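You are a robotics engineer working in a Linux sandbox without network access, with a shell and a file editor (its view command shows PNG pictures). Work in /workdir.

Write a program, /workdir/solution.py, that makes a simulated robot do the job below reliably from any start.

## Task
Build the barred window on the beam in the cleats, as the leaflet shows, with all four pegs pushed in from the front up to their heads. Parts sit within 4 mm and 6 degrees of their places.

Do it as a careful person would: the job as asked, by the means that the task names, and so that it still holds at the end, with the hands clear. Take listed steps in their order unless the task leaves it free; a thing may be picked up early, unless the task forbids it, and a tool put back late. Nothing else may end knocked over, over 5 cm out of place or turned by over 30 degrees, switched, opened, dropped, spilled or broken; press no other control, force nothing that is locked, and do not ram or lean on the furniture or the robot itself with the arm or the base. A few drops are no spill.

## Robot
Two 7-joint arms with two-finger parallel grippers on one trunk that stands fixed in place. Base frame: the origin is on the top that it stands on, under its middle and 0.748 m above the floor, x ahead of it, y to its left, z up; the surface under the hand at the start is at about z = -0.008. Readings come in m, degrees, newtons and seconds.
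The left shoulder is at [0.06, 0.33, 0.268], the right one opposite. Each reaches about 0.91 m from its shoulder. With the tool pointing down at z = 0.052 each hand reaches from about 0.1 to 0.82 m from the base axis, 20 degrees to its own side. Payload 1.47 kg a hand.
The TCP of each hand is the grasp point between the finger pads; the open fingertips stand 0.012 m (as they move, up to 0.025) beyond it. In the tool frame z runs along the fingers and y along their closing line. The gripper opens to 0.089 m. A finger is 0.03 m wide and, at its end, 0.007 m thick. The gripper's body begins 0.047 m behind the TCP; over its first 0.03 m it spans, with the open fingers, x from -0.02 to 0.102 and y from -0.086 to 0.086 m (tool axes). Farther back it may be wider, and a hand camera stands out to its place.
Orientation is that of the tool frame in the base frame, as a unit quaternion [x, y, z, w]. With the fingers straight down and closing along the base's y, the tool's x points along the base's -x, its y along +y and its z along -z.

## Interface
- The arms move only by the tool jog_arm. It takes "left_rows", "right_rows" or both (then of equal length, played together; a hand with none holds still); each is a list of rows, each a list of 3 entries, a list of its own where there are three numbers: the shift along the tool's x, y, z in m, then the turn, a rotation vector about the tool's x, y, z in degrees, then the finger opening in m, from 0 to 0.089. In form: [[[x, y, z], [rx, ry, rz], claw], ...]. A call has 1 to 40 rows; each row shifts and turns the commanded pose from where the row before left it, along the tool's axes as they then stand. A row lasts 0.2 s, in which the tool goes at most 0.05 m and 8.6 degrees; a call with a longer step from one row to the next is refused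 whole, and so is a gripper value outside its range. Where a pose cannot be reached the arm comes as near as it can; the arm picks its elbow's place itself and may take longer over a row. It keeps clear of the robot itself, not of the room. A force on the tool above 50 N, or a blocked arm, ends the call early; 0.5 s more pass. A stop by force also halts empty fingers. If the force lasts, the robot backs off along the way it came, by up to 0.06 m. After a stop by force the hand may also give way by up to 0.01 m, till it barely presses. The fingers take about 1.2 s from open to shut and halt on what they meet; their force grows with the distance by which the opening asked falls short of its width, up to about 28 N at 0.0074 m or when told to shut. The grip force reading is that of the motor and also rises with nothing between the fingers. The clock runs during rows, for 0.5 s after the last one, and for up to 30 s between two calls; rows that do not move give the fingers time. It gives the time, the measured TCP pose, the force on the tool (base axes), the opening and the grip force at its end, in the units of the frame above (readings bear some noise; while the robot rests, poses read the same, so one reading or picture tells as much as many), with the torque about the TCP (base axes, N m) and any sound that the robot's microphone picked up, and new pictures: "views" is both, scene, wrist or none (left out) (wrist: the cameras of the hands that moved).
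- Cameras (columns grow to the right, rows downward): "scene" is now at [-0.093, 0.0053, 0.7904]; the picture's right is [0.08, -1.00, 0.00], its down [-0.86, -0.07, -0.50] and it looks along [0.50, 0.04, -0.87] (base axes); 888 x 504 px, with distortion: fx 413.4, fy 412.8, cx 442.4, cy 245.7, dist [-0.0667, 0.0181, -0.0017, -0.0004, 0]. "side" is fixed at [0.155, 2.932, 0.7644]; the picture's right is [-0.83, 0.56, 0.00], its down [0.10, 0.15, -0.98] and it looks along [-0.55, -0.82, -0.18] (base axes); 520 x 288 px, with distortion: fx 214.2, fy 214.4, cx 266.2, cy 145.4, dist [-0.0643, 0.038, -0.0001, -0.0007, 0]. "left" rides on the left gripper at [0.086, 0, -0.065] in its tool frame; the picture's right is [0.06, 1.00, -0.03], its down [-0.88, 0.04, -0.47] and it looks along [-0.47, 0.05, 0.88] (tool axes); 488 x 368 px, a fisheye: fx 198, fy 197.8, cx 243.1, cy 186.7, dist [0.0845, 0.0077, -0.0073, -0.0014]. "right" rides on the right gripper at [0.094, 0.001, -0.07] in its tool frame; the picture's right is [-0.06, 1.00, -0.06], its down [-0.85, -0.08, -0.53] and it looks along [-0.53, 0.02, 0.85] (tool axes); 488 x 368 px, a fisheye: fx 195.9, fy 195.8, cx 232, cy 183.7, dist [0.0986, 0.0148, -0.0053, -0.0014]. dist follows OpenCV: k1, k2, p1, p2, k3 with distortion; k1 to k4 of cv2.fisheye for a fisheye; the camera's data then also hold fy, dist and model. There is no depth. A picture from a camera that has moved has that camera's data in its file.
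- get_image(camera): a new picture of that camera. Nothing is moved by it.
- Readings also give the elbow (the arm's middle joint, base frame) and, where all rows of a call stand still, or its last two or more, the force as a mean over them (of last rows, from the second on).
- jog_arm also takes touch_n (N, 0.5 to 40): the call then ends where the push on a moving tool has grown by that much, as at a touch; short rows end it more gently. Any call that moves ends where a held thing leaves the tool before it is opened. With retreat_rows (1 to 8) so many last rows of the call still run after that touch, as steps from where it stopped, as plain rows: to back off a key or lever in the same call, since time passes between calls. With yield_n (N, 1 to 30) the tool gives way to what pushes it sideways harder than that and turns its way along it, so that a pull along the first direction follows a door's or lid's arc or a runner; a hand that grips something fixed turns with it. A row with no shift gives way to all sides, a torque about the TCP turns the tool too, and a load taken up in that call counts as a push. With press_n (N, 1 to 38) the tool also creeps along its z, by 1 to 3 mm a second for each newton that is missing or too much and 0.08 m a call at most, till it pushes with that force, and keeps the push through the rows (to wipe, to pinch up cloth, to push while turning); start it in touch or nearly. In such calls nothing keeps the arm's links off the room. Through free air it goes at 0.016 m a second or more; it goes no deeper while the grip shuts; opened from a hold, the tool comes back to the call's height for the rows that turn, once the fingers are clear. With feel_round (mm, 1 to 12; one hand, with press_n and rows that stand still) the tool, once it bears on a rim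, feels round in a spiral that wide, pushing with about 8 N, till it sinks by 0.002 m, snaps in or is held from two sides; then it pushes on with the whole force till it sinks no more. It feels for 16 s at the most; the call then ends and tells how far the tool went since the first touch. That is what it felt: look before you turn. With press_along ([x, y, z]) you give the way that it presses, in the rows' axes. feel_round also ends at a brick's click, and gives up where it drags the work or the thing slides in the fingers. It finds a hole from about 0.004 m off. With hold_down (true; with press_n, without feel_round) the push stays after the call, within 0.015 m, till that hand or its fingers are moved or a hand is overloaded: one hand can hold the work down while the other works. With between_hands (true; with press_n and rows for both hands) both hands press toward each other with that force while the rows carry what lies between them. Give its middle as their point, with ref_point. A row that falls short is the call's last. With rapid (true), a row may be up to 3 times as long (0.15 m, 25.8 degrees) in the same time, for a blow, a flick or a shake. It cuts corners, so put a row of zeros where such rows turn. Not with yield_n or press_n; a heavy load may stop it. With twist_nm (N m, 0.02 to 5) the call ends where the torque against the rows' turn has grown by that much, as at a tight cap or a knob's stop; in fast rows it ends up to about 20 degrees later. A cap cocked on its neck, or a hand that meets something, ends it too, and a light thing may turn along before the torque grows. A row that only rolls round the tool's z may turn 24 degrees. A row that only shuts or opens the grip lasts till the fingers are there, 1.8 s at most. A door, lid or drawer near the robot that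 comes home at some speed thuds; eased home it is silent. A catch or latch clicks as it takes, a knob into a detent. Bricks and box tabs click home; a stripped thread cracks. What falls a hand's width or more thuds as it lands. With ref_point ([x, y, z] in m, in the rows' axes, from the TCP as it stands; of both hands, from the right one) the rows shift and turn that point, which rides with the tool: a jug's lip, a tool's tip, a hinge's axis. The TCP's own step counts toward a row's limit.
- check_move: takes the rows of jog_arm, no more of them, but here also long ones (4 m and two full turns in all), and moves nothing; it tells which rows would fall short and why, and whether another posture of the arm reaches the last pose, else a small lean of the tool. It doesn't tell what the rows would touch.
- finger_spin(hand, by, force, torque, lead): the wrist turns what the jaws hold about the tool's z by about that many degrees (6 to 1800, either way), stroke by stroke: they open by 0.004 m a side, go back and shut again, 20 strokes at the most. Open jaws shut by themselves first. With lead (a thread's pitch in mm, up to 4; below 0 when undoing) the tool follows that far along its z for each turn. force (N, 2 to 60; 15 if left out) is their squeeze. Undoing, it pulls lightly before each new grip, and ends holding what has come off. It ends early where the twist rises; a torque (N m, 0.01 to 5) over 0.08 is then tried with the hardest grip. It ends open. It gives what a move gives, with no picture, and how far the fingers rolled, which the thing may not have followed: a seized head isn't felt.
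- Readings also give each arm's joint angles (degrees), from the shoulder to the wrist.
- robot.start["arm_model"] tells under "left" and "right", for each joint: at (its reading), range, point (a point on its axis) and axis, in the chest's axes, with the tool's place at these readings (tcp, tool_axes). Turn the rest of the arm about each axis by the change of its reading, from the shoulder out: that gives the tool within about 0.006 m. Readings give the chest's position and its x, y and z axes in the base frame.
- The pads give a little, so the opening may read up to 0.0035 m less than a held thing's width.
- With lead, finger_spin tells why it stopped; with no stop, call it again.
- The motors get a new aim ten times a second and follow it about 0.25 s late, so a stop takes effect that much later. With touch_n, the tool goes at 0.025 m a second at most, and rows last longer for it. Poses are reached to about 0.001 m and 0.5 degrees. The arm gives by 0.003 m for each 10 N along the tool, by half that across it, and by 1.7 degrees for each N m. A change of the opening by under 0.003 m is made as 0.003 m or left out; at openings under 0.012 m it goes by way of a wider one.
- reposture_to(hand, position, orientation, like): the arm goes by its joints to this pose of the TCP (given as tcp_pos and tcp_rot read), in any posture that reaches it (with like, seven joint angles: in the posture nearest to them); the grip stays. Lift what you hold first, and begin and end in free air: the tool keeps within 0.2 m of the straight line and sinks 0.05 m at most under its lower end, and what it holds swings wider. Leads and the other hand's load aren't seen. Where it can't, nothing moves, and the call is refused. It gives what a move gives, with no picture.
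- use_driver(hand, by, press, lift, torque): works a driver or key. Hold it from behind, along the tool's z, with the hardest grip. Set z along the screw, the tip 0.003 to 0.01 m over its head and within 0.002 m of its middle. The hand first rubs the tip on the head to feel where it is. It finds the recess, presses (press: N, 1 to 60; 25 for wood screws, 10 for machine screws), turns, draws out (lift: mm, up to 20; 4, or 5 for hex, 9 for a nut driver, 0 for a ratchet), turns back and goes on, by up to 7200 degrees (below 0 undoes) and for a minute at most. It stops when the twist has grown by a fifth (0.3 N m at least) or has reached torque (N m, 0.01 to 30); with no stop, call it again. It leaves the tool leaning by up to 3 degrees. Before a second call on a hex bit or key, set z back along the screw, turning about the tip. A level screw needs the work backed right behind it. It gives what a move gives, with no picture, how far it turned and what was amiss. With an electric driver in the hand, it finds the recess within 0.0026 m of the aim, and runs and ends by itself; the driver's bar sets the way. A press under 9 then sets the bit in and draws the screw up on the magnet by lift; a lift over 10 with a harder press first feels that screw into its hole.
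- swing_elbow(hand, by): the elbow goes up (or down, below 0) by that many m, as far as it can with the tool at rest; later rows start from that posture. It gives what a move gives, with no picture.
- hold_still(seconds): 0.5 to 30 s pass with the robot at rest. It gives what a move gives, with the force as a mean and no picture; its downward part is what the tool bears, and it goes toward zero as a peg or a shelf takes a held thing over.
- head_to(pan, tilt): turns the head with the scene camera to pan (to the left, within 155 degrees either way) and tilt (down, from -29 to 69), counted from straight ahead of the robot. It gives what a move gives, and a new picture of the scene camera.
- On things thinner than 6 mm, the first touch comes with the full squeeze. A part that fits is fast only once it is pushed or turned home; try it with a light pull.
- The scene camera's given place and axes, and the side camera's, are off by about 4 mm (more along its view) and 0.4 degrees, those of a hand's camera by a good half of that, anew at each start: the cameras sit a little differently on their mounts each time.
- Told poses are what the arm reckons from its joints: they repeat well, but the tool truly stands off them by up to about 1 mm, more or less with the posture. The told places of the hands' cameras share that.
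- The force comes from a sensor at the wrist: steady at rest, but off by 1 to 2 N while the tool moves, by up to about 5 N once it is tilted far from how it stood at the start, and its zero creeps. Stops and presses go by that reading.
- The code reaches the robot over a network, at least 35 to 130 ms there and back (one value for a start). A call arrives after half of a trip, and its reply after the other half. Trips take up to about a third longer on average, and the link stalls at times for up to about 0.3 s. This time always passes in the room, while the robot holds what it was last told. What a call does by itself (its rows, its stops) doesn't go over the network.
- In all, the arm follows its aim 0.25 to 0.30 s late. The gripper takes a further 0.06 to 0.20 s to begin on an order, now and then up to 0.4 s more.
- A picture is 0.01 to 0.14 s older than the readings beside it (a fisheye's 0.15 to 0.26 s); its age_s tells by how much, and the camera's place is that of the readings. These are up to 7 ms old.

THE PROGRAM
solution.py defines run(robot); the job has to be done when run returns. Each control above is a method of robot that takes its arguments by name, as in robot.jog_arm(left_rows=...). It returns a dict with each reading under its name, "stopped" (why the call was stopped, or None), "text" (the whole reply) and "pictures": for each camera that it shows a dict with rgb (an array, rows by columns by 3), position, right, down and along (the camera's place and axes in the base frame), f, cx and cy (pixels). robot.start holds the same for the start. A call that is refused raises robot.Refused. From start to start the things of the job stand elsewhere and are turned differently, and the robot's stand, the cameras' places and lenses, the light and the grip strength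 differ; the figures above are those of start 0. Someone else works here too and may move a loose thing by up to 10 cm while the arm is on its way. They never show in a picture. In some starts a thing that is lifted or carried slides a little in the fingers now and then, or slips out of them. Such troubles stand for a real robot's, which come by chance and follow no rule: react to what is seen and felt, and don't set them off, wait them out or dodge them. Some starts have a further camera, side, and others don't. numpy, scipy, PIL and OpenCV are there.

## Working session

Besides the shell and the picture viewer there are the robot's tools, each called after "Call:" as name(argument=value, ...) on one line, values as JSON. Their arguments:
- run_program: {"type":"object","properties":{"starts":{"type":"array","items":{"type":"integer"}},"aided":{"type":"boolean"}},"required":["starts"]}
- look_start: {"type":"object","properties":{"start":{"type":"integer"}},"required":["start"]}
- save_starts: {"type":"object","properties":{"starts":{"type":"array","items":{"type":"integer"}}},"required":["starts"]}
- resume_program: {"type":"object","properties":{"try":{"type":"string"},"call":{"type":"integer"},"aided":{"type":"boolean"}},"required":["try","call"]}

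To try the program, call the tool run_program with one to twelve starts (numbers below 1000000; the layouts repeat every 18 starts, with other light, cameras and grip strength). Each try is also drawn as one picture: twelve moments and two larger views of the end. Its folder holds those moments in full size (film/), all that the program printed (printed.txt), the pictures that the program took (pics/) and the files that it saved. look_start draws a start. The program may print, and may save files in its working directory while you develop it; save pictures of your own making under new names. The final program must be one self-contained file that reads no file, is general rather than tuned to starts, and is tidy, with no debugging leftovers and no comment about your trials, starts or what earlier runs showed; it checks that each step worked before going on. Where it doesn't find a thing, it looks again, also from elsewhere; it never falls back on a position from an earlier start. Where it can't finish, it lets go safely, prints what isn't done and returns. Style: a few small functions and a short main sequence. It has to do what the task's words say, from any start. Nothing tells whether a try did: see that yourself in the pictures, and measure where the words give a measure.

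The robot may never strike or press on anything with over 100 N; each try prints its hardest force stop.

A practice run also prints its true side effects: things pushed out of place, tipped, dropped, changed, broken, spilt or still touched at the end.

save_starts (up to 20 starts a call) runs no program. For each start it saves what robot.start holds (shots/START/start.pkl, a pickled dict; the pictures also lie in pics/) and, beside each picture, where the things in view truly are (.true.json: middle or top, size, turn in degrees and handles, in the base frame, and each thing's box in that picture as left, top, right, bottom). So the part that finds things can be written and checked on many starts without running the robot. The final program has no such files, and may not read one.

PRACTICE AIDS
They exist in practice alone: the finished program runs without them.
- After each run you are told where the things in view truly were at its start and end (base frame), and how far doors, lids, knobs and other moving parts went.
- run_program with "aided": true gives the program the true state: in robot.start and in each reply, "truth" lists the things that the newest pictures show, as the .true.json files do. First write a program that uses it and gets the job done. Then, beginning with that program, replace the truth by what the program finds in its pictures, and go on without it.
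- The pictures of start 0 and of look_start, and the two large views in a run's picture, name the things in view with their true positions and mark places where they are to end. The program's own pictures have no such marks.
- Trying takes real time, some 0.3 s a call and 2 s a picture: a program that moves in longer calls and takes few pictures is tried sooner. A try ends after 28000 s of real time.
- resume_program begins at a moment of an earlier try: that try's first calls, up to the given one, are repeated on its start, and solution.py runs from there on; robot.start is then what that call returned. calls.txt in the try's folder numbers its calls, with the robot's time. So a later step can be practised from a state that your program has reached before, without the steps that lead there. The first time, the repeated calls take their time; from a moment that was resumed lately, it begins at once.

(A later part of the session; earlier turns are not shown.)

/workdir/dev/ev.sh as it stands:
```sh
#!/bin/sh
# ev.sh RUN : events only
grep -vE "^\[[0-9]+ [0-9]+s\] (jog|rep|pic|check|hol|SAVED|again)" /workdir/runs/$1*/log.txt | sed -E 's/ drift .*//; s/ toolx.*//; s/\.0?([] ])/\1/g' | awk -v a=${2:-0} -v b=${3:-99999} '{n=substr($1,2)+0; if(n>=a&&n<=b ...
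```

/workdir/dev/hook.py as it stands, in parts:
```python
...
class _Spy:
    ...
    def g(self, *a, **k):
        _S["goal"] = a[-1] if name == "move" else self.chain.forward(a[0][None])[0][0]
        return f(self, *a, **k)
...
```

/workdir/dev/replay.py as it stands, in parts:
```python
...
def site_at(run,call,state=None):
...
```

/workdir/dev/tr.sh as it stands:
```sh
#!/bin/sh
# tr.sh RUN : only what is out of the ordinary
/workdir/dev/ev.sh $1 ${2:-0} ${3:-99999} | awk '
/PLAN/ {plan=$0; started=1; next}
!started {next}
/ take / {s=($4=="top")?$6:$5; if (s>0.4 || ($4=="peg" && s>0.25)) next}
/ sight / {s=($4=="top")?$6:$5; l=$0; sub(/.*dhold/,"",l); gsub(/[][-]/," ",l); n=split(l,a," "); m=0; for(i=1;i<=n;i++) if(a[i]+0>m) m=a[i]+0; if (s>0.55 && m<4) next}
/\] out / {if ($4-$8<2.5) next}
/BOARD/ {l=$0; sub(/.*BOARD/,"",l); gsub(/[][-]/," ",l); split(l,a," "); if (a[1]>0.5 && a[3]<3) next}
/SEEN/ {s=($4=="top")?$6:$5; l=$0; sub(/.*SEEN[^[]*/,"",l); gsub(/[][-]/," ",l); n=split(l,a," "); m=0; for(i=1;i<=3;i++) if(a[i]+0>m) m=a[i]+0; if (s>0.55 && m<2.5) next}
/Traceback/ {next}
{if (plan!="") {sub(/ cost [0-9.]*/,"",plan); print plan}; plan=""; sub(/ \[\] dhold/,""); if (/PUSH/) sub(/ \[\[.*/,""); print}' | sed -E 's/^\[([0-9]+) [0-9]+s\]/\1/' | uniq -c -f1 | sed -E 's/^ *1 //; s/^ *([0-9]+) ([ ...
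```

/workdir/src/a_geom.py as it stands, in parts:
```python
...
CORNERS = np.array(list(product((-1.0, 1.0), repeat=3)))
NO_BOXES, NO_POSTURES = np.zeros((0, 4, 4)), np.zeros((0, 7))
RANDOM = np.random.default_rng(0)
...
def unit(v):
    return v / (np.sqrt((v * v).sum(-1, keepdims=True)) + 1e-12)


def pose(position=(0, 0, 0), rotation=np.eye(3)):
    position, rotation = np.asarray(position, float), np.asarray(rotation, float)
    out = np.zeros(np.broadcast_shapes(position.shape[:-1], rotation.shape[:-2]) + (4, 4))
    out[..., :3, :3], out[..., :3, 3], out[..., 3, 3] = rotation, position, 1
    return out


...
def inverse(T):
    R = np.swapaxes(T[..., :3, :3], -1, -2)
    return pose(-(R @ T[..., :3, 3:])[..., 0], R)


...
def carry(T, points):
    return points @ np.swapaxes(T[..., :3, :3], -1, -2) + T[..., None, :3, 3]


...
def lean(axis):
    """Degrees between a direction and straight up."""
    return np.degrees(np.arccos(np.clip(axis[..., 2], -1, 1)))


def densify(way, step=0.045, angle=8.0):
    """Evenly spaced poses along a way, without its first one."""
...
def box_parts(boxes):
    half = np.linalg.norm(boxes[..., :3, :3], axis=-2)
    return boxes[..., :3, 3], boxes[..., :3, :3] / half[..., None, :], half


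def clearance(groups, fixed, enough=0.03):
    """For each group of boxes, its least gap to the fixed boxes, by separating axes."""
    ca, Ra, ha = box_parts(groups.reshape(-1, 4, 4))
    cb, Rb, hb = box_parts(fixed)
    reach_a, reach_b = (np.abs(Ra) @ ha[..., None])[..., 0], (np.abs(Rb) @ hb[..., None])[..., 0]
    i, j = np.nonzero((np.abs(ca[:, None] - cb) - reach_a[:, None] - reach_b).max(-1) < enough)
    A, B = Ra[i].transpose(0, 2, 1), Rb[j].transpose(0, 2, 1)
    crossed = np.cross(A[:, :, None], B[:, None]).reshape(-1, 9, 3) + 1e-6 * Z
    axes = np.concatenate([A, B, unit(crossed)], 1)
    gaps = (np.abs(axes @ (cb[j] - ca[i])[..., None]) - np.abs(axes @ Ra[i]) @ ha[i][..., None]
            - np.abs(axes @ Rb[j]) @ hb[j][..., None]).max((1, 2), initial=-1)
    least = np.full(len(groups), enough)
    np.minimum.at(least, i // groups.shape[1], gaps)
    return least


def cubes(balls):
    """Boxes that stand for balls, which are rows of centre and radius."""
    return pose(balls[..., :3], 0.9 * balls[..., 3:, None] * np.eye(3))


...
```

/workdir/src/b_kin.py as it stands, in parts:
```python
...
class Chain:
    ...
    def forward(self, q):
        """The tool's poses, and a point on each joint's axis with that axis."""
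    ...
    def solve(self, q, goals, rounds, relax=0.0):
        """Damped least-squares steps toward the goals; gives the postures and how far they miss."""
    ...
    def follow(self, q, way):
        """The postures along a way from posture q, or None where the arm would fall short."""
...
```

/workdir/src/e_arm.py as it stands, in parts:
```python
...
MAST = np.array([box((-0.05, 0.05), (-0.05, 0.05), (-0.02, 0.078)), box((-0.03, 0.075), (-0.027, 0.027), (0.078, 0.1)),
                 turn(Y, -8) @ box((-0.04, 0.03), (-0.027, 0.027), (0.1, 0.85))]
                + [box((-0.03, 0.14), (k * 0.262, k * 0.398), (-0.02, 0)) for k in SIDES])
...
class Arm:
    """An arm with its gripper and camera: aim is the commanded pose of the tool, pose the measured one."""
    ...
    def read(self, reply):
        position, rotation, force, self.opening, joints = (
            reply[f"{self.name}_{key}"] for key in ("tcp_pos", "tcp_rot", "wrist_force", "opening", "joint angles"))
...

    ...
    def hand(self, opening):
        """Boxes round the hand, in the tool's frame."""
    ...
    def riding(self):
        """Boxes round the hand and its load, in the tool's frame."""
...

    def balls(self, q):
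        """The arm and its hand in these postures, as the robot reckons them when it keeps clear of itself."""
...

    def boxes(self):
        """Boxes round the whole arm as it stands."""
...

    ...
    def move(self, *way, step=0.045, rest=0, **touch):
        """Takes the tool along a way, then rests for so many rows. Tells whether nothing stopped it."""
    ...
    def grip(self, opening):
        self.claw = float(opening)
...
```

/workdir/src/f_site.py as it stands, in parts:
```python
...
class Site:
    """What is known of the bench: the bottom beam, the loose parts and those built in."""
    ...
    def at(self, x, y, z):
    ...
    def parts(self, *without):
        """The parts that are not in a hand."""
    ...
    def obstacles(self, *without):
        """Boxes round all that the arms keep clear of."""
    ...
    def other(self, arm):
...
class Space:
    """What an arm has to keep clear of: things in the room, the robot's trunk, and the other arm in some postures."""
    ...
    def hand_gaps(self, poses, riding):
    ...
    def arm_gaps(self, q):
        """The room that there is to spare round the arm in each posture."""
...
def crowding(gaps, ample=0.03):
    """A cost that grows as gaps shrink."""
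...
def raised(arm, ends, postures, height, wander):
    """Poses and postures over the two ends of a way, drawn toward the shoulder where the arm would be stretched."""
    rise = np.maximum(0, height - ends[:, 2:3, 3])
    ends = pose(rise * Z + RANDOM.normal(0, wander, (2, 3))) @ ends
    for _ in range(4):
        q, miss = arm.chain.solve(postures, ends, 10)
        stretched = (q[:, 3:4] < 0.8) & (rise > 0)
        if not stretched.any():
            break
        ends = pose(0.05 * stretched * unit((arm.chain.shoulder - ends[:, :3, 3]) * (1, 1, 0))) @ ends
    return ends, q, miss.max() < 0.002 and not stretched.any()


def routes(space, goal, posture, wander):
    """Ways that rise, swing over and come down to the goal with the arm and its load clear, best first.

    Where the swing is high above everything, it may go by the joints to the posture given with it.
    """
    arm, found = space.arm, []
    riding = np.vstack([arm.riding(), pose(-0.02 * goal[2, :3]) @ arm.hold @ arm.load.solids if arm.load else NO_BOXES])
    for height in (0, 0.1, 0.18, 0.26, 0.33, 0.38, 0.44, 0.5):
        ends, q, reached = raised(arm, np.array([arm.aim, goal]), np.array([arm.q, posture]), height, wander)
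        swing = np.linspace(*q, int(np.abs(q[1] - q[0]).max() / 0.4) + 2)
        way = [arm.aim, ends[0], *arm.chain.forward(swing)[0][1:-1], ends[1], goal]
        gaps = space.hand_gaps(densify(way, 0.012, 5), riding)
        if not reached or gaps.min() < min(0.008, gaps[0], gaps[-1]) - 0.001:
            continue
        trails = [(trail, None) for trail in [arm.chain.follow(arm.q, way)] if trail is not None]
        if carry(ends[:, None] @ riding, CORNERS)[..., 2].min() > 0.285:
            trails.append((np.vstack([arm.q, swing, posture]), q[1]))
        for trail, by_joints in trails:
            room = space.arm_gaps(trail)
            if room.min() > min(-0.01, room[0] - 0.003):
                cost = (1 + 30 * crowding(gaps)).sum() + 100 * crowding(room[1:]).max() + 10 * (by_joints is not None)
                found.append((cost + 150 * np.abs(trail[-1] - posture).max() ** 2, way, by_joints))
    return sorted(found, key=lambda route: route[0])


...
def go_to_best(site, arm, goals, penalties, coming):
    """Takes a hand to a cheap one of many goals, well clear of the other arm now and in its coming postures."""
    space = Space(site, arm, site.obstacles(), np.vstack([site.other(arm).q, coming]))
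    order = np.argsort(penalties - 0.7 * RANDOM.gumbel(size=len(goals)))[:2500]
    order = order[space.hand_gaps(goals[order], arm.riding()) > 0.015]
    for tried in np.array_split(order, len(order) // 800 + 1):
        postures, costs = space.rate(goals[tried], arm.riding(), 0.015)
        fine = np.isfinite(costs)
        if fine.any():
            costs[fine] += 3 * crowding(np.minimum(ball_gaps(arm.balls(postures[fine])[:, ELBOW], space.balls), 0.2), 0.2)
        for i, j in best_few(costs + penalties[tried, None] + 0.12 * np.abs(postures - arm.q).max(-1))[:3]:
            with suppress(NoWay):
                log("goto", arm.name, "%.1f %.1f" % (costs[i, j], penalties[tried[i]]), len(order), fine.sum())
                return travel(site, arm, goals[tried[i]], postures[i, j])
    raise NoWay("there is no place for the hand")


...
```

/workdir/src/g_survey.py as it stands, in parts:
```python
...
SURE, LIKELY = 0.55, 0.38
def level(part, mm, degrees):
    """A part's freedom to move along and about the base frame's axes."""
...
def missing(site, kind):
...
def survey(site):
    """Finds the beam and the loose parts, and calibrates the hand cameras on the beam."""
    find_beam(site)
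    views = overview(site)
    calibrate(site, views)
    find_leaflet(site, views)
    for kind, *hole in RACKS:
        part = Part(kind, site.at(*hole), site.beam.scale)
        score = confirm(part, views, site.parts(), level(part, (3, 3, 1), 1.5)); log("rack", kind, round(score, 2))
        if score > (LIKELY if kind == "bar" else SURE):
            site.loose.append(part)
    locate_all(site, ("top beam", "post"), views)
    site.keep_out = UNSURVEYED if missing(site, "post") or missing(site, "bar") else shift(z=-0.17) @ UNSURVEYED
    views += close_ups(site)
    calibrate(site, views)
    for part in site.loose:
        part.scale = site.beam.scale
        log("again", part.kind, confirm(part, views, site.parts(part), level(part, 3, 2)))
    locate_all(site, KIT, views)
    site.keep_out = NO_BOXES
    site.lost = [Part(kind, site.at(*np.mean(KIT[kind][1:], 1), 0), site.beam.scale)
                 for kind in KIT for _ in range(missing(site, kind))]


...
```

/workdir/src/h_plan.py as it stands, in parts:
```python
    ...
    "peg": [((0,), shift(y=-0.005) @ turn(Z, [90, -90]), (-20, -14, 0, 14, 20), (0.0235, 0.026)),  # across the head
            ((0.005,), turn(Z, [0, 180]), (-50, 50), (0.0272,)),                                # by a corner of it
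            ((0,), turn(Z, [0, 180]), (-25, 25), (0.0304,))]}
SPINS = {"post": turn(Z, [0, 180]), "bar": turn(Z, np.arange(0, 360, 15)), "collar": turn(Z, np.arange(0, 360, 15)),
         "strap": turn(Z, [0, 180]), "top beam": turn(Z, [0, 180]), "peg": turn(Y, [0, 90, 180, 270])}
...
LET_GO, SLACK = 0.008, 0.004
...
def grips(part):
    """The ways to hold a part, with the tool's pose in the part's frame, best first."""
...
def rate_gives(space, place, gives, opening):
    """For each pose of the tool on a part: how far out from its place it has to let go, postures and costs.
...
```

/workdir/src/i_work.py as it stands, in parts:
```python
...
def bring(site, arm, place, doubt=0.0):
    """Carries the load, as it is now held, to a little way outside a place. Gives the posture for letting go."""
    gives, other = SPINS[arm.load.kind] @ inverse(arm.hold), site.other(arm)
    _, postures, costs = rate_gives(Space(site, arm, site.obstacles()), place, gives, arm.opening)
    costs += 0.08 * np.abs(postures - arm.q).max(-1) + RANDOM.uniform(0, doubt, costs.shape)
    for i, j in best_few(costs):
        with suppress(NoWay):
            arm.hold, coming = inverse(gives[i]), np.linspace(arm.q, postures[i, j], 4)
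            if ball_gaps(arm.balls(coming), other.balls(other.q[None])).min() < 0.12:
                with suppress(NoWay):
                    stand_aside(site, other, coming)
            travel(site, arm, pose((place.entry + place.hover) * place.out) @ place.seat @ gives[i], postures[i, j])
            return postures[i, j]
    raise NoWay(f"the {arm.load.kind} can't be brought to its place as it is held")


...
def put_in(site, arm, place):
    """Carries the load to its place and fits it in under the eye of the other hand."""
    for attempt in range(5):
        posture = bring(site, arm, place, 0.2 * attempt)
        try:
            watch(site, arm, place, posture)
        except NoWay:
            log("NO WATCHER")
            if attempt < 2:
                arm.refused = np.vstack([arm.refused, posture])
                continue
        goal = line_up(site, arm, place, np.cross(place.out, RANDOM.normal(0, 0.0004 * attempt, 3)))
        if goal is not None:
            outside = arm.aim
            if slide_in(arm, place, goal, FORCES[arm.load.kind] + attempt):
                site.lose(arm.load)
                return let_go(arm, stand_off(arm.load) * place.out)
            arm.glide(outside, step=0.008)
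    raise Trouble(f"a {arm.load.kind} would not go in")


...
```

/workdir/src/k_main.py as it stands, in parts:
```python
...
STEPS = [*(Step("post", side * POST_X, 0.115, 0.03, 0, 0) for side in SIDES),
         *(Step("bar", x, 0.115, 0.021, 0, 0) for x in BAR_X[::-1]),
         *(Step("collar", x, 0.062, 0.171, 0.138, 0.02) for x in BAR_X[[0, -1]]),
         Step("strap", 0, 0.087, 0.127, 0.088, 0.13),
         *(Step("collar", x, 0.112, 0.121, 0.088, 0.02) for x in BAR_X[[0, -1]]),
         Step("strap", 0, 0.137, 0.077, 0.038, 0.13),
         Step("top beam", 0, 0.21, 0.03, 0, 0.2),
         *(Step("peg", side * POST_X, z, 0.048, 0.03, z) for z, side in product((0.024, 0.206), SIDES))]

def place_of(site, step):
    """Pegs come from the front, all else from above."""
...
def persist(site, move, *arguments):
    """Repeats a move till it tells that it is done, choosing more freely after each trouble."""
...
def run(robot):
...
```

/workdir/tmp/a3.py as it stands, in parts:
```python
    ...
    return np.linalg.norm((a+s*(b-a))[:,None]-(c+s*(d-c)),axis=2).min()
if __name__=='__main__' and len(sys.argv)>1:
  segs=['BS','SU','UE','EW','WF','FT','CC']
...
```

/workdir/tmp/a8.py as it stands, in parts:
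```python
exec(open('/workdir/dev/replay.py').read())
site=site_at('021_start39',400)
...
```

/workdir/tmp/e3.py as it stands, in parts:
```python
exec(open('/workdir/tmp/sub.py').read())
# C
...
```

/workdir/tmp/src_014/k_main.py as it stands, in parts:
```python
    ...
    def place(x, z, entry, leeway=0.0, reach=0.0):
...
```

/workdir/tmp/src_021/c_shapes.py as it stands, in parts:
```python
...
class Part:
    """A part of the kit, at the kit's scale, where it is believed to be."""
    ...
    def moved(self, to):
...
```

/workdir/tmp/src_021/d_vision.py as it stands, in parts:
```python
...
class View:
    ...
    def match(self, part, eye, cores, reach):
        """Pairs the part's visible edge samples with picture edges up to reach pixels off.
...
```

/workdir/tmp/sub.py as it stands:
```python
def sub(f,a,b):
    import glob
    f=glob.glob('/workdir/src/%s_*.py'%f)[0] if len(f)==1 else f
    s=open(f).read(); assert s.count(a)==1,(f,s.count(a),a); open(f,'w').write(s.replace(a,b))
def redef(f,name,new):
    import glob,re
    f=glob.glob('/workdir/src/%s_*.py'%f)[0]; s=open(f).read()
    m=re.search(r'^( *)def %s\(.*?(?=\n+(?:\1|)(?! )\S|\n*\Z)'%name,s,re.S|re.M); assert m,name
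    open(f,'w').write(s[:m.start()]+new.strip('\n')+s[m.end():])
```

```bash
cd /workdir && for s in 11 14 15 16 17; do echo $s $(grep -E "rack post|locate|NOWAY" runs/025_start$s/log.txt | awk '{printf "%s:%s:%s ", substr($3,1,1),substr($4,1,2),($4=="top")?$6:$5}') refusals $(grep -c "fall short" runs/025_start$s/log.txt); done
cat > tmp/fake.py <<'E'
# a kinematic stand-in for the robot
exec(open('/workdir/dev/replay.py').read())
LAY={i:'021_start%d'%(36+i) for i in range(11)}; LAY.update({11:'025_start11',12:'014_start30',13:'014_start31',**{i:'025_start%d'%i for i in range(14,18)}})
EV=[]
def log(*a):
    if a[0] in('TROUBLE','NOWAY','NO WATCHER') or VERB: EV.append(' '.join(map(str,a[:99 if VERB else 2])).replace('TROUBLE ','!'))
    if a[0]=='goto' and float(a[2].split()[1])>5: EV.append('poorview%s'%a[2].split()[1])
VERB=0
def ok(arm,trail):
    sp=Space(SITE,arm,MAST,SITE.other(arm).q[None]); g=sp.arm_gaps(trail); return g.min()>min(-0.002,g[0]-0.001)
def _move(arm,*way,**k):
    t=arm.chain.follow(arm.q,[arm.aim,*way])
    if t is None or not ok(arm,t): EV.append('STOP'); return False
    arm.q=arm.chain.solve(t[-1:],way[-1],4)[0][0]; arm.aim=arm.pose=way[-1]; return True
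def _would(arm,way):
    t=arm.chain.follow(arm.q,[arm.aim,*way]); r=t is not None and ok(arm,t)
    if not r: EV.append('x')
    return r
def _rep(arm,q):
    if not ok(arm,np.linspace(arm.q,q,20)): EV.append('r'); return False
    arm.q=q; arm.aim=arm.pose=arm.chain.forward(q[None])[0][0]; return True
def _grip(arm,o): arm.opening=o if o or not (arm.load or getattr(arm,'taking',0)) else arm.width
def _push(arm,by,f): arm.move(pose(by*(1 if arm.load else 0.3))@arm.aim); arm.pushed=True
Arm.move,Arm.would_reach,Arm.reposture,Arm.grip,Arm.push=_move,_would,_rep,_grip,_push
Site.view=lambda s,a:None
confirm=lambda *a,**k:0.8
sight_in=lambda site,arm,place:place.seat
follow_board=lambda *a:None
_take,_press=take,press_home
def take(site,p):
    EV.append('%s%.1f(%.0f,%.0f%s)%s'%(p.arm.name[0].upper(),p.cost,lean(-(p.part.pose@p.take)[:3,2]),lean(-(p.place.seat@p.give)[:3,2]),',g%.1f'%p.grip.penalty if p.grip.penalty>1 else '','' if p.place.entry else 'stop'))
    p.arm.width=p.grip.width; p.arm.taking=1
    try: _take(site,p)
    finally: p.arm.taking=0
def press_home(site,part,place,f): _press(site,part,place,f); part.pose=place.seat
seen_out=lambda site,part,place,views:((part.pose-place.seat)[:3,3]@place.out if part.kind=='peg' else 0) if np.linalg.norm(np.cross((part.pose-place.seat)[:3,3],place.out))<0.005 else None
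def look_for(site,p): site.lost.remove(p); site.loose.append(p); site.keep_out=NO_BOXES
save=lambda s:None
def start_site(l,upto=0):
    global SITE
    r=LAY.get(l,l); SITE=site=site_at(r,int(sorted(glob.glob('/workdir/runs/%s/state_*'%r))[0][-8:-4]))
    for step in STEPS[:upto]:
        p=[p for p in site.loose if p.kind==step.kind][0]; site.loose.remove(p); site.built.append(p.moved(place_of(site,step).seat))
    return site
if __name__=='__main__':
  for l in sys.argv[1:]:
    site=start_site(int(l) if l.isdigit() else l); t=time.time(); out='%s n=%d:'%(l,len(site.loose))
    for k,step in enumerate(STEPS):
        EV.clear()
        try:
            if step.kind=='bar': persist(site,clear_top_beam)
            persist(site,build_in,step)
        except Trouble:
            EV[:]=EV[:8]+['FAIL']
            for a in site.arms: a.load=None
            p=([p for p in site.loose if p.kind==step.kind] or [None])[0]
            if p: site.loose.remove(p)
            site.built.append(Part(step.kind,place_of(site,step).seat,site.beam.scale))
        if len(EV)>1+(k==2) or not re.match(r'[LR][012]\.',EV[-1]) or 'g' in EV[-1]: out+=' | %d%s '%(k,step.kind[:2])+' '.join(EV)
    print(out.replace(' x','x'),'%.0fs'%(time.time()-t),flush=True)
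E
export OMP_NUM_THREADS=1; (timeout 550 python tmp/fake.py 0 1 2 3 > tmp/o1.txt 2>&1 &) ; timeout 550 python tmp/fake.py 4 5 6 7 > tmp/o2.txt 2>&1; sleep 5; cat tmp/o1.txt tmp/o2.txt
```

```text
11 r:po:0.51 r:po:0.1 l:to:0.76 l:po:0.74 l:po:0.25 l:po:0.22 l:st:0.68 l:st:0.59 l:co:0.72 l:co:0.7 l:co:0.67 l:co:0.65 l:pe:0.45 l:pe:0.44 l:pe:0.43 l:pe:0.38 refusals 0
14 r:po:0.1 r:po:0.1 l:to:0.69 l:po:0.68 l:po:0.77 l:st:0.63 l:st:0.6 l:co:0.69 l:co:0.7 l:co:0.66 l:co:0.58 l:pe:0.55 l:pe:0.53 l:pe:0.52 l:pe:0.51 refusals 0
15 r:po:0.12 r:po:0.09 l:to:0.66 l:po:0.61 l:po:0.59 l:st:0.72 l:st:0.55 l:co:0.57 l:co:0.53 l:co:0.51 l:co:0.5 l:pe:0.34 refusals 0
16 r:po:0.1 r:po:0.14 l:to:0.76 l:po:0.84 l:po:0.77 l:st:0.76 l:st:0.71 l:co:0.71 l:co:0.71 l:co:0.67 l:co:0.64 l:pe:0.56 l:pe:0.55 l:pe:0.47 l:pe:0.47 refusals 0
17 r:po:0.1 r:po:0.09 l:to:0.81 l:po:0.82 l:po:0.81 l:st:0.74 l:st:0.68 l:co:0.79 l:co:0.68 l:co:0.68 l:co:0.68 l:pe:0.64 l:pe:0.58 l:pe:0.58 l:pe:0.55 refusals 0
```

```bash
cd /workdir && cat > tmp/e4.py <<'E'
exec(open('/workdir/tmp/sub.py').read())
sub('g','''        score = confirm(part, views, site.parts(), level(part, (3, 3, 1), 1.5)); log("rack", kind, round(score, 2))
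        if score > (LIKELY if kind == "bar" else SURE):''','''        if confirm(part, views, site.parts(), level(part, (3, 3, 1), 1.5)) > LIKELY - 0.08 * (kind == "post"):''')
E
python tmp/e4.py; export OMP_NUM_THREADS=1; cat > tmp/p1.py <<'E'
__name__='x'
exec(open('/workdir/tmp/fake.py').read())
import cProfile,pstats
site=start_site(0); VERB=1
def go():
  for step in STEPS[:2]:
    t=time.time(); persist(site,build_in,step); print(EV,time.time()-t,flush=True); EV.clear()
cProfile.run('go()','/tmp/prof'); pstats.Stats('/tmp/prof').sort_stats('cumtime').print_stats(22)
E
timeout 300 python tmp/p1.py 2>&1 | cut -c1-600 | grep -v "^$"; ps aux | grep python | head
```

```text
['R0.1(0,0)', 'goto left 0.0 0.0 175 276', 'take post 0.8 [0. 0. 0.] 0.0', 'goto left 0.0 0.0 166 261', 'goto left 0.4 1.4 315 194', 'NOWAY left [ 85. -33.   1. 162. -30.  79. -39.] [0.03 0.03]', 'goto left 0.9 1.0 315 194', 'NOWAY left [ 98. -57.   2. 177. -38.  80. -56.] [0.03  0.023]', 'goto left 0.7 1.3 315 194', 'NOWAY left [ 82. -24.   2. 161. -38.  73. -39.] [0.03 0.03]', 'NO WATCHER', 'goto left 0.1 0.0 174 243', 'goto left 0.8 0.9 280 184', 'NOWAY left [ 97. -43.  -2. 172. -36.  82. -39.] [0.03 0.03]', 'goto left 0.4 1.5 280 184', 'NOWAY left [ 85. -37.   2. 167. -40.  69. -53.] [0.03
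['R2.0(8,90)', 'goto left 0.0 0.0 172 291', 'take post 0.8 [0. 0. 0.] 0.0', 'goto left 0.2 1.1 416 568', 'out -1.0 of 28 goal 0 15', 'goto left 0.1 0.2 1173 832', 'goto right 0.1 0.2 1315 1030'] 4.251790761947632
Mon Jan  4 22:35:29 2027    /tmp/prof
         8052687 function calls (8052601 primitive calls) in 15.764 seconds
   Ordered by: cumulative time
   List reduced from 338 to 22 due to restriction <22>
   ncalls  tottime  percall  cumtime  percall filename:lineno(function)
        1    0.000    0.000   15.764   15.764 {built-in method builtins.exec}
        1    0.000    0.000   15.764   15.764 <string>:1(<module>)
        1    0.000    0.000   15.764   15.764 /workdir/tmp/p1.py:5(go)
        2    0.000    0.000   15.764    7.882 SRC:1632(persist)
        4    0.000    0.000   15.764    3.941 SRC:1586(build_in)
       13    0.006    0.000   13.384    1.030 SRC:949(go_to_best)
        2    0.000    0.000   12.178    6.089 SRC:1580(carry_out)
        8    0.023    0.003   12.088    1.511 SRC:966(aim_camera)
        2    0.000    0.000   10.694    5.347 SRC:1457(put_in)
       25    0.001    0.000    9.402    0.376 SRC:923(travel)
       62    0.015    0.000    8.762    0.141 SRC:898(routes)
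        4    0.000    0.000    8.730    2.183 SRC:1420(watch)
      997    2.870    0.003    7.007    0.007 SRC:113(clearance)
     2672    0.842    0.000    6.891    0.003 SRC:193(solve)
      630    0.041    0.000    6.488    0.010 SRC:850(hand_gaps)
   139035    3.695    0.000    3.695    0.000 {method 'reduce' of 'numpy.ufunc' objects}
        2    0.000    0.000    3.359    1.679 SRC:1554(bring_home)
        4    0.000    0.000    3.358    0.840 SRC:982(look_at)
    16554    0.010    0.000    3.268    0.000 {method 'max' of 'numpy.ndarray' objects}
    16799    1.812    0.000    2.865    0.000 SRC:172(forward)
      147    0.005    0.000    2.809    0.019 SRC:231(follow)
agent     7964  0.0  0.0   4320  2616 ?        S    22:35   0:00 grep python
```

```bash
cd /workdir && export OMP_NUM_THREADS=1; cat > tmp/why.py <<'E'
def why(site,arm,goal,posture):
    space=Space(site,arm,site.obstacles(),site.other(arm).q[None]); riding=arm.riding()
    print('from',np.degrees(arm.q).round(),arm.aim[:3,3].round(2),'to',np.degrees(posture).round(),goal[:3,3].round(2),'other',np.degrees(site.other(arm).q).round(),site.other(arm).aim[:3,3].round(2))
    for height in (0,0.18,0.26,0.33,0.38,0.44):
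        ends,q,reached=raised(arm,np.array([arm.aim,goal]),np.array([arm.q,posture]),height,0)
        swing=np.linspace(*q,int(np.abs(q[1]-q[0]).max()/0.4)+2)
        way=[arm.aim,ends[0],*arm.chain.forward(swing)[0][1:-1],ends[1],goal]; D=densify(way,0.012,5)
        gaps=space.hand_gaps(D,riding); k=gaps.argmin(); j=np.argmin([clearance((D[k]@riding)[None],b[None])[0] for b in space.boxes])
        t=arm.chain.follow(arm.q,way)
        print(height,reached,'gap %.3f at %d/%d'%(gaps.min(),k,len(gaps)),'box',j,len(space.boxes),space.boxes[j,:3,3].round(2),'room',None if t is None else space.arm_gaps(t).min().round(3))
E
cat > tmp/p1.py <<'E'
__name__='x'
exec(open('/workdir/tmp/fake.py').read()); exec(open('/workdir/tmp/why.py').read())
site=start_site(int(sys.argv[1]),int(sys.argv[2])); _tr=travel; N=[int(sys.argv[3])]
def travel(site,arm,goal,posture,*a):
    try: _tr(site,arm,goal,posture,*a)
    except NoWay:
        print(len(site.built),sys._getframe(1).f_code.co_name,arm.name); why(site,arm,goal,posture); N[0]-=1
        if not N[0]: sys.exit()
        raise
for step in STEPS[int(sys.argv[2]):]: persist(site,build_in,step)
E
timeout 300 python tmp/p1.py 0 0 2
```

```text
0 go_to_best left
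from [-28. -11. -11. 106.  -2.  85.  62.] [0.38 0.6  0.37] to [ 85. -33.   1. 162. -30.  79. -39.] [0.19 0.17 0.16] other [ 45.  25.  29.  88. -12.  71. -22.] [0.28 0.21 0.23]
0 True gap -0.073 at 39/59 box 98 99 [0.3  0.13 0.47] room -0.091
0.18 True gap -0.082 at 38/59 box 98 99 [0.3  0.13 0.47] room -0.089
0.26 True gap -0.097 at 42/66 box 96 99 [0.25 0.08 0.49] room -0.091
0.33 True gap -0.102 at 41/71 box 97 99 [0.26 0.14 0.47] room -0.09
0.38 True gap -0.093 at 42/76 box 97 99 [0.26 0.14 0.47] room -0.086
0.44 True gap -0.059 at 55/85 box 97 99 [0.26 0.14 0.47] room -0.067
0 go_to_best left
from [-28. -11. -11. 106.  -2.  85.  62.] [0.38 0.6  0.37] to [ 98. -57.   2. 177. -38.  80. -56.] [0.18 0.18 0.16] other [ 45.  25.  29.  88. -12.  71. -22.] [0.28 0.21 0.23]
0 True gap -0.100 at 38/62 box 97 99 [0.26 0.14 0.47] room None
0.18 True gap -0.099 at 40/65 box 97 99 [0.26 0.14 0.47] room None
0.26 True gap -0.092 at 37/71 box 49 99 [0.28 0.21 0.41] room None
0.33 True gap -0.090 at 36/77 box 49 99 [0.28 0.21 0.41] room None
0.38 True gap -0.078 at 38/80 box 49 99 [0.28 0.21 0.41] room None
0.44 True gap -0.059 at 39/91 box 49 99 [0.28 0.21 0.41] room None
```

```bash
cd /workdir && cat > tmp/e5.py <<'E'
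exec(open('/workdir/tmp/sub.py').read())
redef('a','clearance','''
def clearance(groups, fixed, enough=0.03):
    """For each group of boxes, its least gap to the fixed boxes, by separating axes."""
    def gaps(axes):
        return (np.abs(axes @ (cb[j] - ca[i])[..., None]) - np.abs(axes @ Ra[i]) @ ha[i][..., None]
                - np.abs(axes @ Rb[j]) @ hb[j][..., None]).max((1, 2), initial=-1)

    ca, Ra, ha = box_parts(groups.reshape(-1, 4, 4))
    cb, Rb, hb = box_parts(fixed)
    reach_a, reach_b = (np.abs(Ra) @ ha[..., None])[..., 0], (np.abs(Rb) @ hb[..., None])[..., 0] + enough
    limits = zip(np.hstack([reach_a + ca, reach_a - ca]).T, np.hstack([cb - reach_b, -cb - reach_b]).T.copy())
    i, j = np.nonzero(np.all([high[:, None] > low for high, low in limits], 0))
    near = gaps(Rb[j].transpose(0, 2, 1)) < enough
    i, j, least = i[near], j[near], np.full(len(groups), enough)
    A, B = Ra[i].transpose(0, 2, 1), Rb[j].transpose(0, 2, 1)
    crossed = np.cross(A[:, :, None], B[:, None]).reshape(-1, 9, 3) + 1e-6 * Z
    np.minimum.at(least, i // groups.shape[1], gaps(np.concatenate([A, B, unit(crossed)], 1)))
    return least
''')
sub('f','''def routes(space''','''def swing_between(space, riding, q, wander):
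    """Postures that lead from one to another; with wander, in the freest of many bows."""
    chain, share = space.arm.chain, np.linspace(0, 1, int(np.abs(q[1] - q[0]).max() / 0.4 + 80 * wander) + 2)[:, None]
    bows = RANDOM.normal(0, 8 * wander, (40 if wander else 1, 1, 7)) * (1, 1, 0, 1, 0.5, 1, 1)
    swings = np.clip(q[0] + share * (q[1] - q[0]) + np.sin(np.pi * share) * bows, chain.low + 0.06, chain.high - 0.06)
    postures = swings.reshape(-1, 7)
    gaps = np.minimum(space.hand_gaps(chain.forward(postures)[0], riding), space.arm_gaps(postures))
    return swings[(crowding(gaps).reshape(len(bows), -1).sum(1) + np.abs(bows).sum((1, 2))).argmin()]


def routes(space''')
sub('f','''        swing = np.linspace(*q, int(np.abs(q[1] - q[0]).max() / 0.4) + 2)
''','''        if not reached:
            continue
        swing = swing_between(space, riding, q, wander)
''')
sub('f','if not reached or gaps','if gaps')
sub('f','RANDOM.normal(0, wander, (2, 3))','RANDOM.normal(0, wander / 2, (2, 3))')
sub('f','''        if carry(ends[:, None] @ riding, CORNERS)[..., 2].min() > 0.285:
            trails.append((np.vstack([arm.q, swing, posture]), q[1]))''','''        if carry(ends[:, None] @ riding, CORNERS)[..., 2].min() > 0.285 and not (wander and arm.load):
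            trails.append((np.vstack([arm.q, np.linspace(*q, len(swing)), posture]), q[1]))''')
sub('f','''        for i, j in best_few(costs + penalties[tried, None] + 0.12 * np.abs(postures - arm.q).max(-1))[:3]:
            with suppress(NoWay):
                log("goto", arm.name, "%.1f %.1f" % (costs[i, j], penalties[tried[i]]), len(order), fine.sum())
''','''        for i, j in best_few(costs + penalties[tried, None] + 0.12 * np.abs(postures - arm.q).max(-1), postures):
            with suppress(NoWay):
                log("goto", arm.name, "%.1f %.1f" % (costs[i, j], penalties[tried[i]]), len(order), fine.sum())
''')
redef('f','best_few','''
def best_few(costs, postures):
    """The indices of a few cheap goals and their postures, each unlike those before it."""
    found = []
    while len(found) < 4 and np.isfinite(costs).any():
        found.append(np.unravel_index(costs.argmin(), costs.shape))
        costs = costs + 3 * np.exp(-((postures - postures[found[-1]])[..., :4] ** 2).sum(-1) / 0.5)
        costs[found[-1]] = np.inf
    return found
''')
s=open('/workdir/src/i_work.py').read().replace('best_few(costs)','best_few(costs, postures)'); open('/workdir/src/i_work.py','w').write(s)
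E
python tmp/e5.py; export OMP_NUM_THREADS=1; sed -i "s/^        if len(EV)>1+(k==2)\(.*\)$/&\n        if os.environ.get('V'): print(k,EV[:12],round(time.time()-t),flush=True)/" tmp/fake.py; (V=1 timeout 200 python tmp/fake.py 0 > tmp/o1.txt 2>&1 &) ; V=1 timeout 200 python tmp/fake.py 4 > tmp/o2.txt 2>&1; cut -c1-250 tmp/o1.txt tmp/o2.txt
```

```text
0 ['R0.1(0,0)', 'NOWAY left', 'NOWAY left'] 6
1 ['R2.0(8,90)'] 8
2 ['L2.8(15,15)stop', 'L0.8(0,0)'] 11
3 ['L0.3(1,0)'] 14
4 ['L1.1(15,15)'] 17
5 ['L0.5(1,0)', 'r'] 20
6 ['L1.0(0,0)', 'NOWAY right'] 23
7 ['L0.3(2,0)'] 25
8 ['L1.5(1,0)'] 29
9 ['L1.4(2,0)'] 32
10 ['R2.1(1,0)'] 35
11 ['L1.4(2,0)'] 38
12 ['L1.2(1,0)'] 41
13 ['L2.4(14,0)'] 43
14 ['L1.4(15,15)', 'NOWAY right'] 47
15 ['R2.9(20,20)', 'NOWAY left'] 56
0 ['L0.1(0,0)'] 2
1 ['R1.8(45,45)', 'NOWAY left', 'NOWAY left', 'NOWAY left'] 10
2 ['L1.8(0,0)stop', 'L0.4(1,0)', 'NOWAY right'] 13
3 ['L0.3(0,0)'] 15
4 ['L0.2(0,0)'] 18
5 ['L0.3(1,0)', 'NOWAY right'] 22
6 ['L0.2(0,0)'] 25
7 ['L0.2(0,0)', 'NOWAY right'] 28
8 ['L1.6(1,0)'] 32
9 ['L1.5(1,0)'] 41
10 ['R2.0(0,0)'] 44
11 ['L2.0(32,30)', 'NOWAY left'] 54
12 ['L2.3(15,15)'] 61
13 ['L1.7(0,0)'] 63
14 ['L0.8(0,0)'] 66
15 ['L6.0(50,50,g1.9)', 'x', 'x', 'x', 'x', 'x', 'x', 'x', 'x', 'x', 'NOWAY right', 'NOWAY right'] 78
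```

```bash
cd /workdir && export OMP_NUM_THREADS=1; cat > tmp/p2.py <<'E'
__name__='x'
exec(open('/workdir/tmp/fake.py').read())
# per peg seat: the best give of every grip family/tilt, for each arm
for l in map(int,sys.argv[1:]):
    site=start_site(l,15); out='%d'%l
    part=Part('peg',None,site.beam.scale)
    for step in STEPS[15:]:
        place=place_of(site,step); out+=' | (%.2f %.2f)'%tuple(place.seat[:2,3]); res={}
        for g in grips(part):
          if g.opening-g.width>0.01:
            for arm in site.arms:
                sp=Space(site,arm,site.obstacles(*site.loose)); o,q,c=rate_gives(sp,place,SPINS['peg']@g.tool,g.width)
                k=arm.name[0]+str(int(g.penalty))
                if c.min()<res.get(k,(99,))[0]: res[k]=(c.min(),)
        out+=''.join(' %s:%.1f'%(k,v[0]) for k,v in sorted(res.items(),key=lambda kv:kv[1][0]+int(kv[0][1]))[:2])
    print(out.replace('0.','.'))
E
python tmp/p2.py $(seq 0 17)
```

```text
0 | (.25 .21) r0:1.2 l0:1.9 | (.29 -.10) l0:1.2 r0:1.5 | (.25 .21) r0:1.0 l0:1.0 | (.29 -.10) r0:1.0 l0:1.0
1 | (.24 .32) l1:2.8 | (.25 .01) l1:1.9 r1:2.0 | (.24 .32) l0:1.2 l2:2.2 | (.25 .01) l0:1.0 r0:1.0
2 | (.29 -.02) l0:1.2 r0:1.3 | (.37 -.32) l0:1.3 r1:1.7 | (.29 -.02) r0:1.0 l0:1.0 | (.37 -.32) r0:1.0 l0:1.7
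3 | (.26 .22) r0:1.3 l0:1.8 | (.32 -.09) l0:1.2 r0:1.4 | (.26 .22) r0:1.0 l0:1.0 | (.32 -.09) r0:1.0 l0:1.0
4 | (.30 .27) l1:1.8 | (.26 -.04) | (.30 .27) r0:1.0 l0:1.0 | (.26 -.04) r0:1.0 l0:1.0
5 | (.28 -.02) l0:1.2 r0:1.3 | (.36 -.32) l0:1.3 r1:1.7 | (.28 -.02) r0:1.0 l0:1.0 | (.36 -.32) r0:1.0 l0:1.6
6 | (.38 .26) r0:1.3 l0:2.3 | (.21 -.01) l0:1.6 r0:1.7 | (.38 .26) l0:1.0 r0:1.2 | (.21 -.01) l0:.9 r0:1.0
7 | (.29 .01) l0:1.4 r0:1.6 | (.25 -.31) r1:3.5 | (.29 .01) l0:1.0 r0:1.0 | (.25 -.31) r0:1.2 l0:2.8
8 | (.31 .37) l1:1.8 l0:4.7 | (.30 .05) r0:1.4 l0:1.4 | (.31 .37) l0:1.0 r2:1.4 | (.30 .05) l0:.9 r0:.9
9 | (.28 -.09) l0:1.3 r0:1.6 | (.35 -.41) r1:1.7 | (.28 -.09) r0:.9 l0:.9 | (.35 -.41) r0:1.0 l0:2.0
10 | (.32 .12) r0:1.3 l0:1.6 | (.26 -.20) l0:1.4 r0:1.8 | (.32 .12) l0:.9 r0:.9 | (.26 -.20) l0:.9 r0:1.0Traceback (most recent call last):
  File "/workdir/tmp/p2.py", line 5, in <module>
    site=start_site(l,15); out='%d'%l
  File "<string>", line 43, in start_site
IndexError: list index out of range
```

```bash
cd /workdir && export OMP_NUM_THREADS=1; cat > tmp/p3.py <<'E'
__name__='x'
exec(open('/workdir/tmp/fake.py').read())
l,k=map(int,sys.argv[1:3]); site=start_site(l,15); part=Part('peg',None,site.beam.scale); place=place_of(site,STEPS[k]); print(site.beam.scale)
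for g in grips(part):
  if g.opening-g.width>0.01:
    for n,spin in enumerate(SPINS['peg']):
        T=pose(place.leeway*place.out)@place.seat@spin@g.tool
        if T[2,2]>-0.3: continue
        out=''
        for arm in site.arms:
            sp=Space(site,arm,site.obstacles(*site.loose)); hg=sp.hand_gaps(T[None],arm.hand(g.width+LET_GO))[0]
            if hg<-0.003: continue
            q,s=arm.chain.postures(T[None]); j=s[0].argmin(); b=arm.balls(q[0,j][None])
            c=[clearance(cubes(b[:,[m]]),sp.things,0.05)[0] for m in range(6,18)]
            out+=' | %s hand %.0f strain %.1f links %.0f(%d) arm %.0f q%s'%(arm.name[0],1000*hg,s[0,j],1000*min(c),np.argmin(c)+6,1000*sp.arm_gaps(q[0,j][None])[0],np.degrees(q[0,j]).round().astype(int))
        if out: print('%.2f tilt %.0f'%(g.penalty,lean(-T[:3,2])),' '.join(out.split()))
E
python tmp/p3.py 4 16
```

```text
0.9370777281037301
0.09 tilt 14 | l hand 5 strain 0.0 links 44(17) arm 29 q[ 69 5 -1 148 -32 23 -91] | r hand 5 strain 0.0 links 48(17) arm 30 q[ 64 -4 1 158 -32 26 -78]
0.13 tilt 20 | l hand 9 strain 0.1 links 46(17) arm 30 q[ 71 5 -1 149 -47 24 -76] | r hand 7 strain 0.1 links 50(6) arm 30 q[ 66 -3 1 157 -44 28 -64]
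0.34 tilt 14 | l hand 6 strain 0.0 links 46(17) arm 30 q[ 69 4 -1 148 -31 24 -91] | r hand 6 strain 0.0 links 50(6) arm 30 q[ 64 -4 1 158 -32 26 -78]
0.38 tilt 20 | l hand 8 strain 0.1 links 48(17) arm 30 q[ 71 4 -1 149 -47 24 -76] | r hand 6 strain 0.1 links 50(6) arm 30 q[ 67 -4 1 157 -44 29 -65]
1.33 tilt 40 | l hand 1 strain 0.1 links 37(17) arm 22 q[ 89 37 -17 102 -6 80 157] | r hand 1 strain 0.6 links 44(16) arm 29 q[ 56 -9 -1 166 130 22 -153]
1.33 tilt 50 | l hand 3 strain 0.1 links 25(8) arm 10 q[ 91 45 -19 91 -7 91 156] | r hand 3 strain 0.6 links 50(6) arm -1 q[ 32 31 -7 175 -46 -69 -20]
1.33 tilt 50 | l hand -1 strain 0.0 links 44(15) arm 29 q[ 77 43 -2 91 -16 93 -16]
1.33 tilt 40 | l hand 1 strain 0.0 links 37(17) arm 22 q[ 76 35 -1 101 -14 81 -17] | r hand 1 strain 1.2 links 39(16) arm 24 q[110 -14 -60 163 138 14 10]
2.17 tilt 65 | l hand -2 strain 0.1 links 18(8) arm 3 q[ 90 62 -19 70 -8 110 155] | r hand -2 strain 0.4 links 28(17) arm -38 q[ -5 57 13 170 -56 -74 -51]
```

```bash
cd /workdir && export OMP_NUM_THREADS=1; cat > tmp/p3.py <<'E'
__name__='x'
exec(open('/workdir/tmp/fake.py').read())
l,k=map(int,sys.argv[1:3]); site=start_site(l,15); part=Part('peg',None,site.beam.scale); place=place_of(site,STEPS[k]); W=inverse(site.beam.pose)
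for g in grips(part):
  if g.opening-g.width>0.01 and g.penalty>1:
    for n,spin in enumerate(SPINS['peg']):
        T=pose(place.leeway*place.out)@place.seat@spin@g.tool
        if T[2,2]>-0.3: continue
        arm=site.arms[0]; sp=Space(site,arm,site.obstacles(*site.loose)); H=T@arm.hand(g.width+LET_GO)
        c=clearance(H[:,None],sp.boxes); i=c.argmin(); j=clearance(sp.boxes[:,None],H[[i]]).argmin()
        print('%.2f'%g.penalty,'back',-(W@T)[:3,2].round(1),'cam',(W@T)[:3,0].round(1),'gap %.0f'%(1000*c[i]),'handbox',i,'obst',(W@sp.boxes[j])[:3,3].round(2))
E
python tmp/p3.py 4 16 | sort -u; ls runs/021_start40/ | tr '\n' ' ' | cut -c1-1500; dev/tr.sh 021_start40 781 | head -40
```

```text
1.33 back [ 0.8 -0.   0.6] cam [ 0.6 -0.  -0.8] gap -1 handbox 3 obst [ 0.3  -0.07  0.01]
1.33 back [-0.6  0.   0.8] cam [-0.8 -0.  -0.6] gap -17 handbox 11 obst [-0.    0.    0.08]
1.33 back [-0.6 -0.   0.8] cam [ 0.8 -0.   0.6] gap -17 handbox 7 obst [-0.    0.    0.08]
1.33 back [-0.8  0.   0.6] cam [ 0.6 -0.   0.8] gap -17 handbox 7 obst [-0.    0.    0.08]
1.33 back [-0.8  0.   0.6] cam [-0.6  0.  -0.8] gap -17 handbox 11 obst [-0.    0.    0.08]
1.33 back [0.6 0.  0.8] cam [ 0.8 -0.  -0.6] gap 1 handbox 6 obst [0.15 0.   0.11]
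1.33 back [0.6 0.  0.8] cam [-0.8 -0.   0.6] gap 1 handbox 10 obst [0.15 0.   0.11]
1.33 back [0.8 0.  0.6] cam [-0.6 -0.   0.8] gap 3 handbox 10 obst [0.   0.   0.02]
2.17 back [ 0.4 -0.   0.9] cam [ 0.9 -0.  -0.4] gap -7 handbox 1 obst [ 0.  -0.   0.2]
2.17 back [ 0.4 -0.   0.9] cam [-0.9  0.   0.4] gap -15 handbox 0 obst [0.15 0.   0.11]
2.17 back [ 0.9 -0.   0.4] cam [-0.4  0.   0.9] gap -2 handbox 10 obst [0.   0.   0.02]
2.17 back [-0.4  0.   0.9] cam [ 0.9 -0.   0.4] gap -16 handbox 1 obst [ 0.  -0.   0.2]
2.17 back [-0.4 -0.   0.9] cam [-0.9  0.  -0.4] gap -16 handbox 1 obst [ 0.  -0.   0.2]
2.17 back [-0.9 -0.   0.4] cam [ 0.4 -0.   0.9] gap -15 handbox 1 obst [ 0.  -0.   0.2]
2.17 back [-0.9 -0.   0.4] cam [-0.4 -0.  -0.9] gap -30 handbox 3 obst [ 0.    0.03 -0.02]
2.17 back [0.9 0.  0.4] cam [ 0.4 -0.  -0.9] gap -30 handbox 3 obst [ 0.    0.03 -0.02]
c_0130.pkl c_0180.pkl c_0238.pkl c_0277.pkl c_0324.pkl c_0364.pkl c_0409.pkl c_0454.pkl c_0502.pkl c_0539.pkl c_0576.pkl c_0628.pkl c_0678.pkl c_0737.pkl c_0781.pkl calls.txt film film.png log.txt pics printed.txt solution.py state_0081.pkl state_0130.pkl state_0180.pkl state_0204.pkl state_0238.pkl state_0277.pkl state_0324.pkl state_0364.pkl state_0409.pkl state_0454.pkl state_0502.pkl state_0539.pkl state_0576.pkl state_0628.pkl state_0678.pkl state_0737.pkl state_0781.pkl t_0093.pkl t_0142.pkl t_0192.pkl t_0211.pkl t_0247.pkl t_0289.pkl t_0331.pkl t_0376.pkl t_0421.pkl t_0463.pkl t_0511.pkl t_0549.pkl t_0582.pkl t_0637.pkl t_0687.pkl t_0709.pkl t_0749.pkl t_0790.pkl t_0820.pkl t_0846.pkl t_0872.pkl t_0906.pkl t_0934.pkl t_0955.pkl t_0973.pkl t_1004.pkl t_1024.pkl t_1050.pkl t_1068.pkl v_0108.pkl v_0111.pkl v_0158.pkl v_0161.pkl v_0224.pkl v_0227.pkl v_0263.pkl v_0266.pkl v_0302.pkl v_0305.pkl v_0308.pkl v_0344.pkl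 v_0347.pkl v_0392.pkl v_0395.pkl v_0437.pkl v_0440.pkl v_0485.pkl v_0488.pkl v_0521.pkl v_0524.pkl v_0562.pkl v_0565.pkl v_0611.pkl v_0614.pkl v_0650.pkl v_0653.pkl v_0661.pkl v_0664.pkl v_0725.pkl v_0728.pkl v_0765.pkl v_0768.pkl 
781 PLAN peg right from [.08 -.092 .007] to [-.155 -.031 .022] tilts 14 14
802 TROUBLE the peg can't be brought to its place as it is held
814 PLAN peg right from [.085 -.151 -.002] to [-.155 -.031 .022] tilts 14 14
836 TROUBLE the peg can't be brought to its place as it is held
842 PLAN peg right from [.044 -.168 -.002] to [-.155 -.031 .022] tilts 14 14
858 TROUBLE the peg can't be brought to its place as it is held
866 PLAN peg right from [.081 -.156 -.002] to [-.155 -.031 .022] tilts 14 14
888 TROUBLE the peg can't be brought to its place as it is held
897 PLAN peg right from [-.052 -.088 .006] to [-.155 -.031 .022] tilts 14 14
922 TROUBLE the peg can't be brought to its place as it is held
928 PLAN peg right from [-.089 -.094 .006] to [-.155 -.031 .022] tilts 16 14
942 TROUBLE the peg can't be brought to its place as it is held
949 PLAN peg left from [-.17 .124 .006] to [-.155 -.031 .022] tilts 14 14
959 TROUBLE the peg can't be brought to its place as it is held
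966 PLAN peg right from [.057 -.155 -.003] to [-.155 -.031 .022] tilts 14 14
989 TROUBLE the peg can't be brought to its place as it is held
995 PLAN peg right from [.155 .118 .007] to [-.155 -.031 .022] tilts 14 14
1011 TROUBLE the peg can't be brought to its place as it is held
1017 PLAN peg right from [.018 -.144 -.003] to [-.155 -.031 .022] tilts 14 14
1040 TROUBLE the peg can't be brought to its place as it is held
1046 PLAN peg right from [.049 -.181 -.003] to [-.155 -.031 .022] tilts 14 14
1058 TROUBLE the peg can't be brought to its place as it is held
1064 PLAN peg right from [-.024 -.186 -.002] to [-.155 -.031 .022] tilts 14 14
1081 TROUBLE the peg can't be brought to its place as it is held
```

```bash
cd /workdir && export OMP_NUM_THREADS=1; python - <<'E'
exec(open('/workdir/tmp/sub.py').read())
sub('k','z, 0.048, 0.03, z)','z, 0.048, 0.033, z)')
sub('h','(-50, 50), (0.0272,)','(-48, 48), (0.0272,)')
sub('/workdir/tmp/fake.py','''    for step in STEPS[:upto]:''','''    if r=='025_start11': site.loose.append(Part('post',site.at(.318,.083,.105),site.beam.scale))
    while missing(site,'peg'): site.loose.append(Part('peg',site.at(.045*missing(site,'peg')-.11,-.098,.008),site.beam.scale))
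    for step in STEPS[:upto]:''')
E
cat > tmp/p1b.py <<'E'
__name__='x'
exec(open('/workdir/tmp/fake.py').read())
site=start_site(int(sys.argv[1]),int(sys.argv[2])); VERB=1
class L(list):
    def append(s,x):
        print(x,flush=True); list.append(s,x)
        if len(s)>int(sys.argv[3]): sys.exit()
EV=L()
for step in STEPS[int(sys.argv[2]):]: persist(site,build_in,step)
E
timeout 100 python tmp/p1b.py 0 16 25
```

```text
L4.5(45,48,g1.3)
goto right 0.0 0.0 112 187
take peg 0.8 [0. 0. 0.] 0.0
goto right 0.1 0.0 112 184
NO WATCHER
goto right 0.1 0.0 112 176
NO WATCHER
goto right 0.1 0.0 112 176
NO WATCHER
out 17.0 of 44 goal 18 17
goto left 0.1 0.1 672 920
goto right 0.5 0.8 404 573
PUSH left 1.0 [[ 1.    0.    0.04]
 [ 0.03  0.71 -0.71]]
goto right 0.0 0.0 118 201
goto left 0.2 0.1 656 888
goto right 0.2 1.1 381 549
L4.5(23,25,g2.2)
goto right 0.0 0.0 118 201
take peg 0.8 [0. 0. 0.] 0.0
goto right 0.1 4.9 56 50
out 17.0 of 44 goal 18 15
goto left 0.0 0.3 1137 849
goto right 0.1 0.3 516 739
PUSH left 0.7 [[ 0.74 -0.    0.68]
 [-0.12  0.98  0.13]]
goto right 0.0 0.0 118 201
x
```

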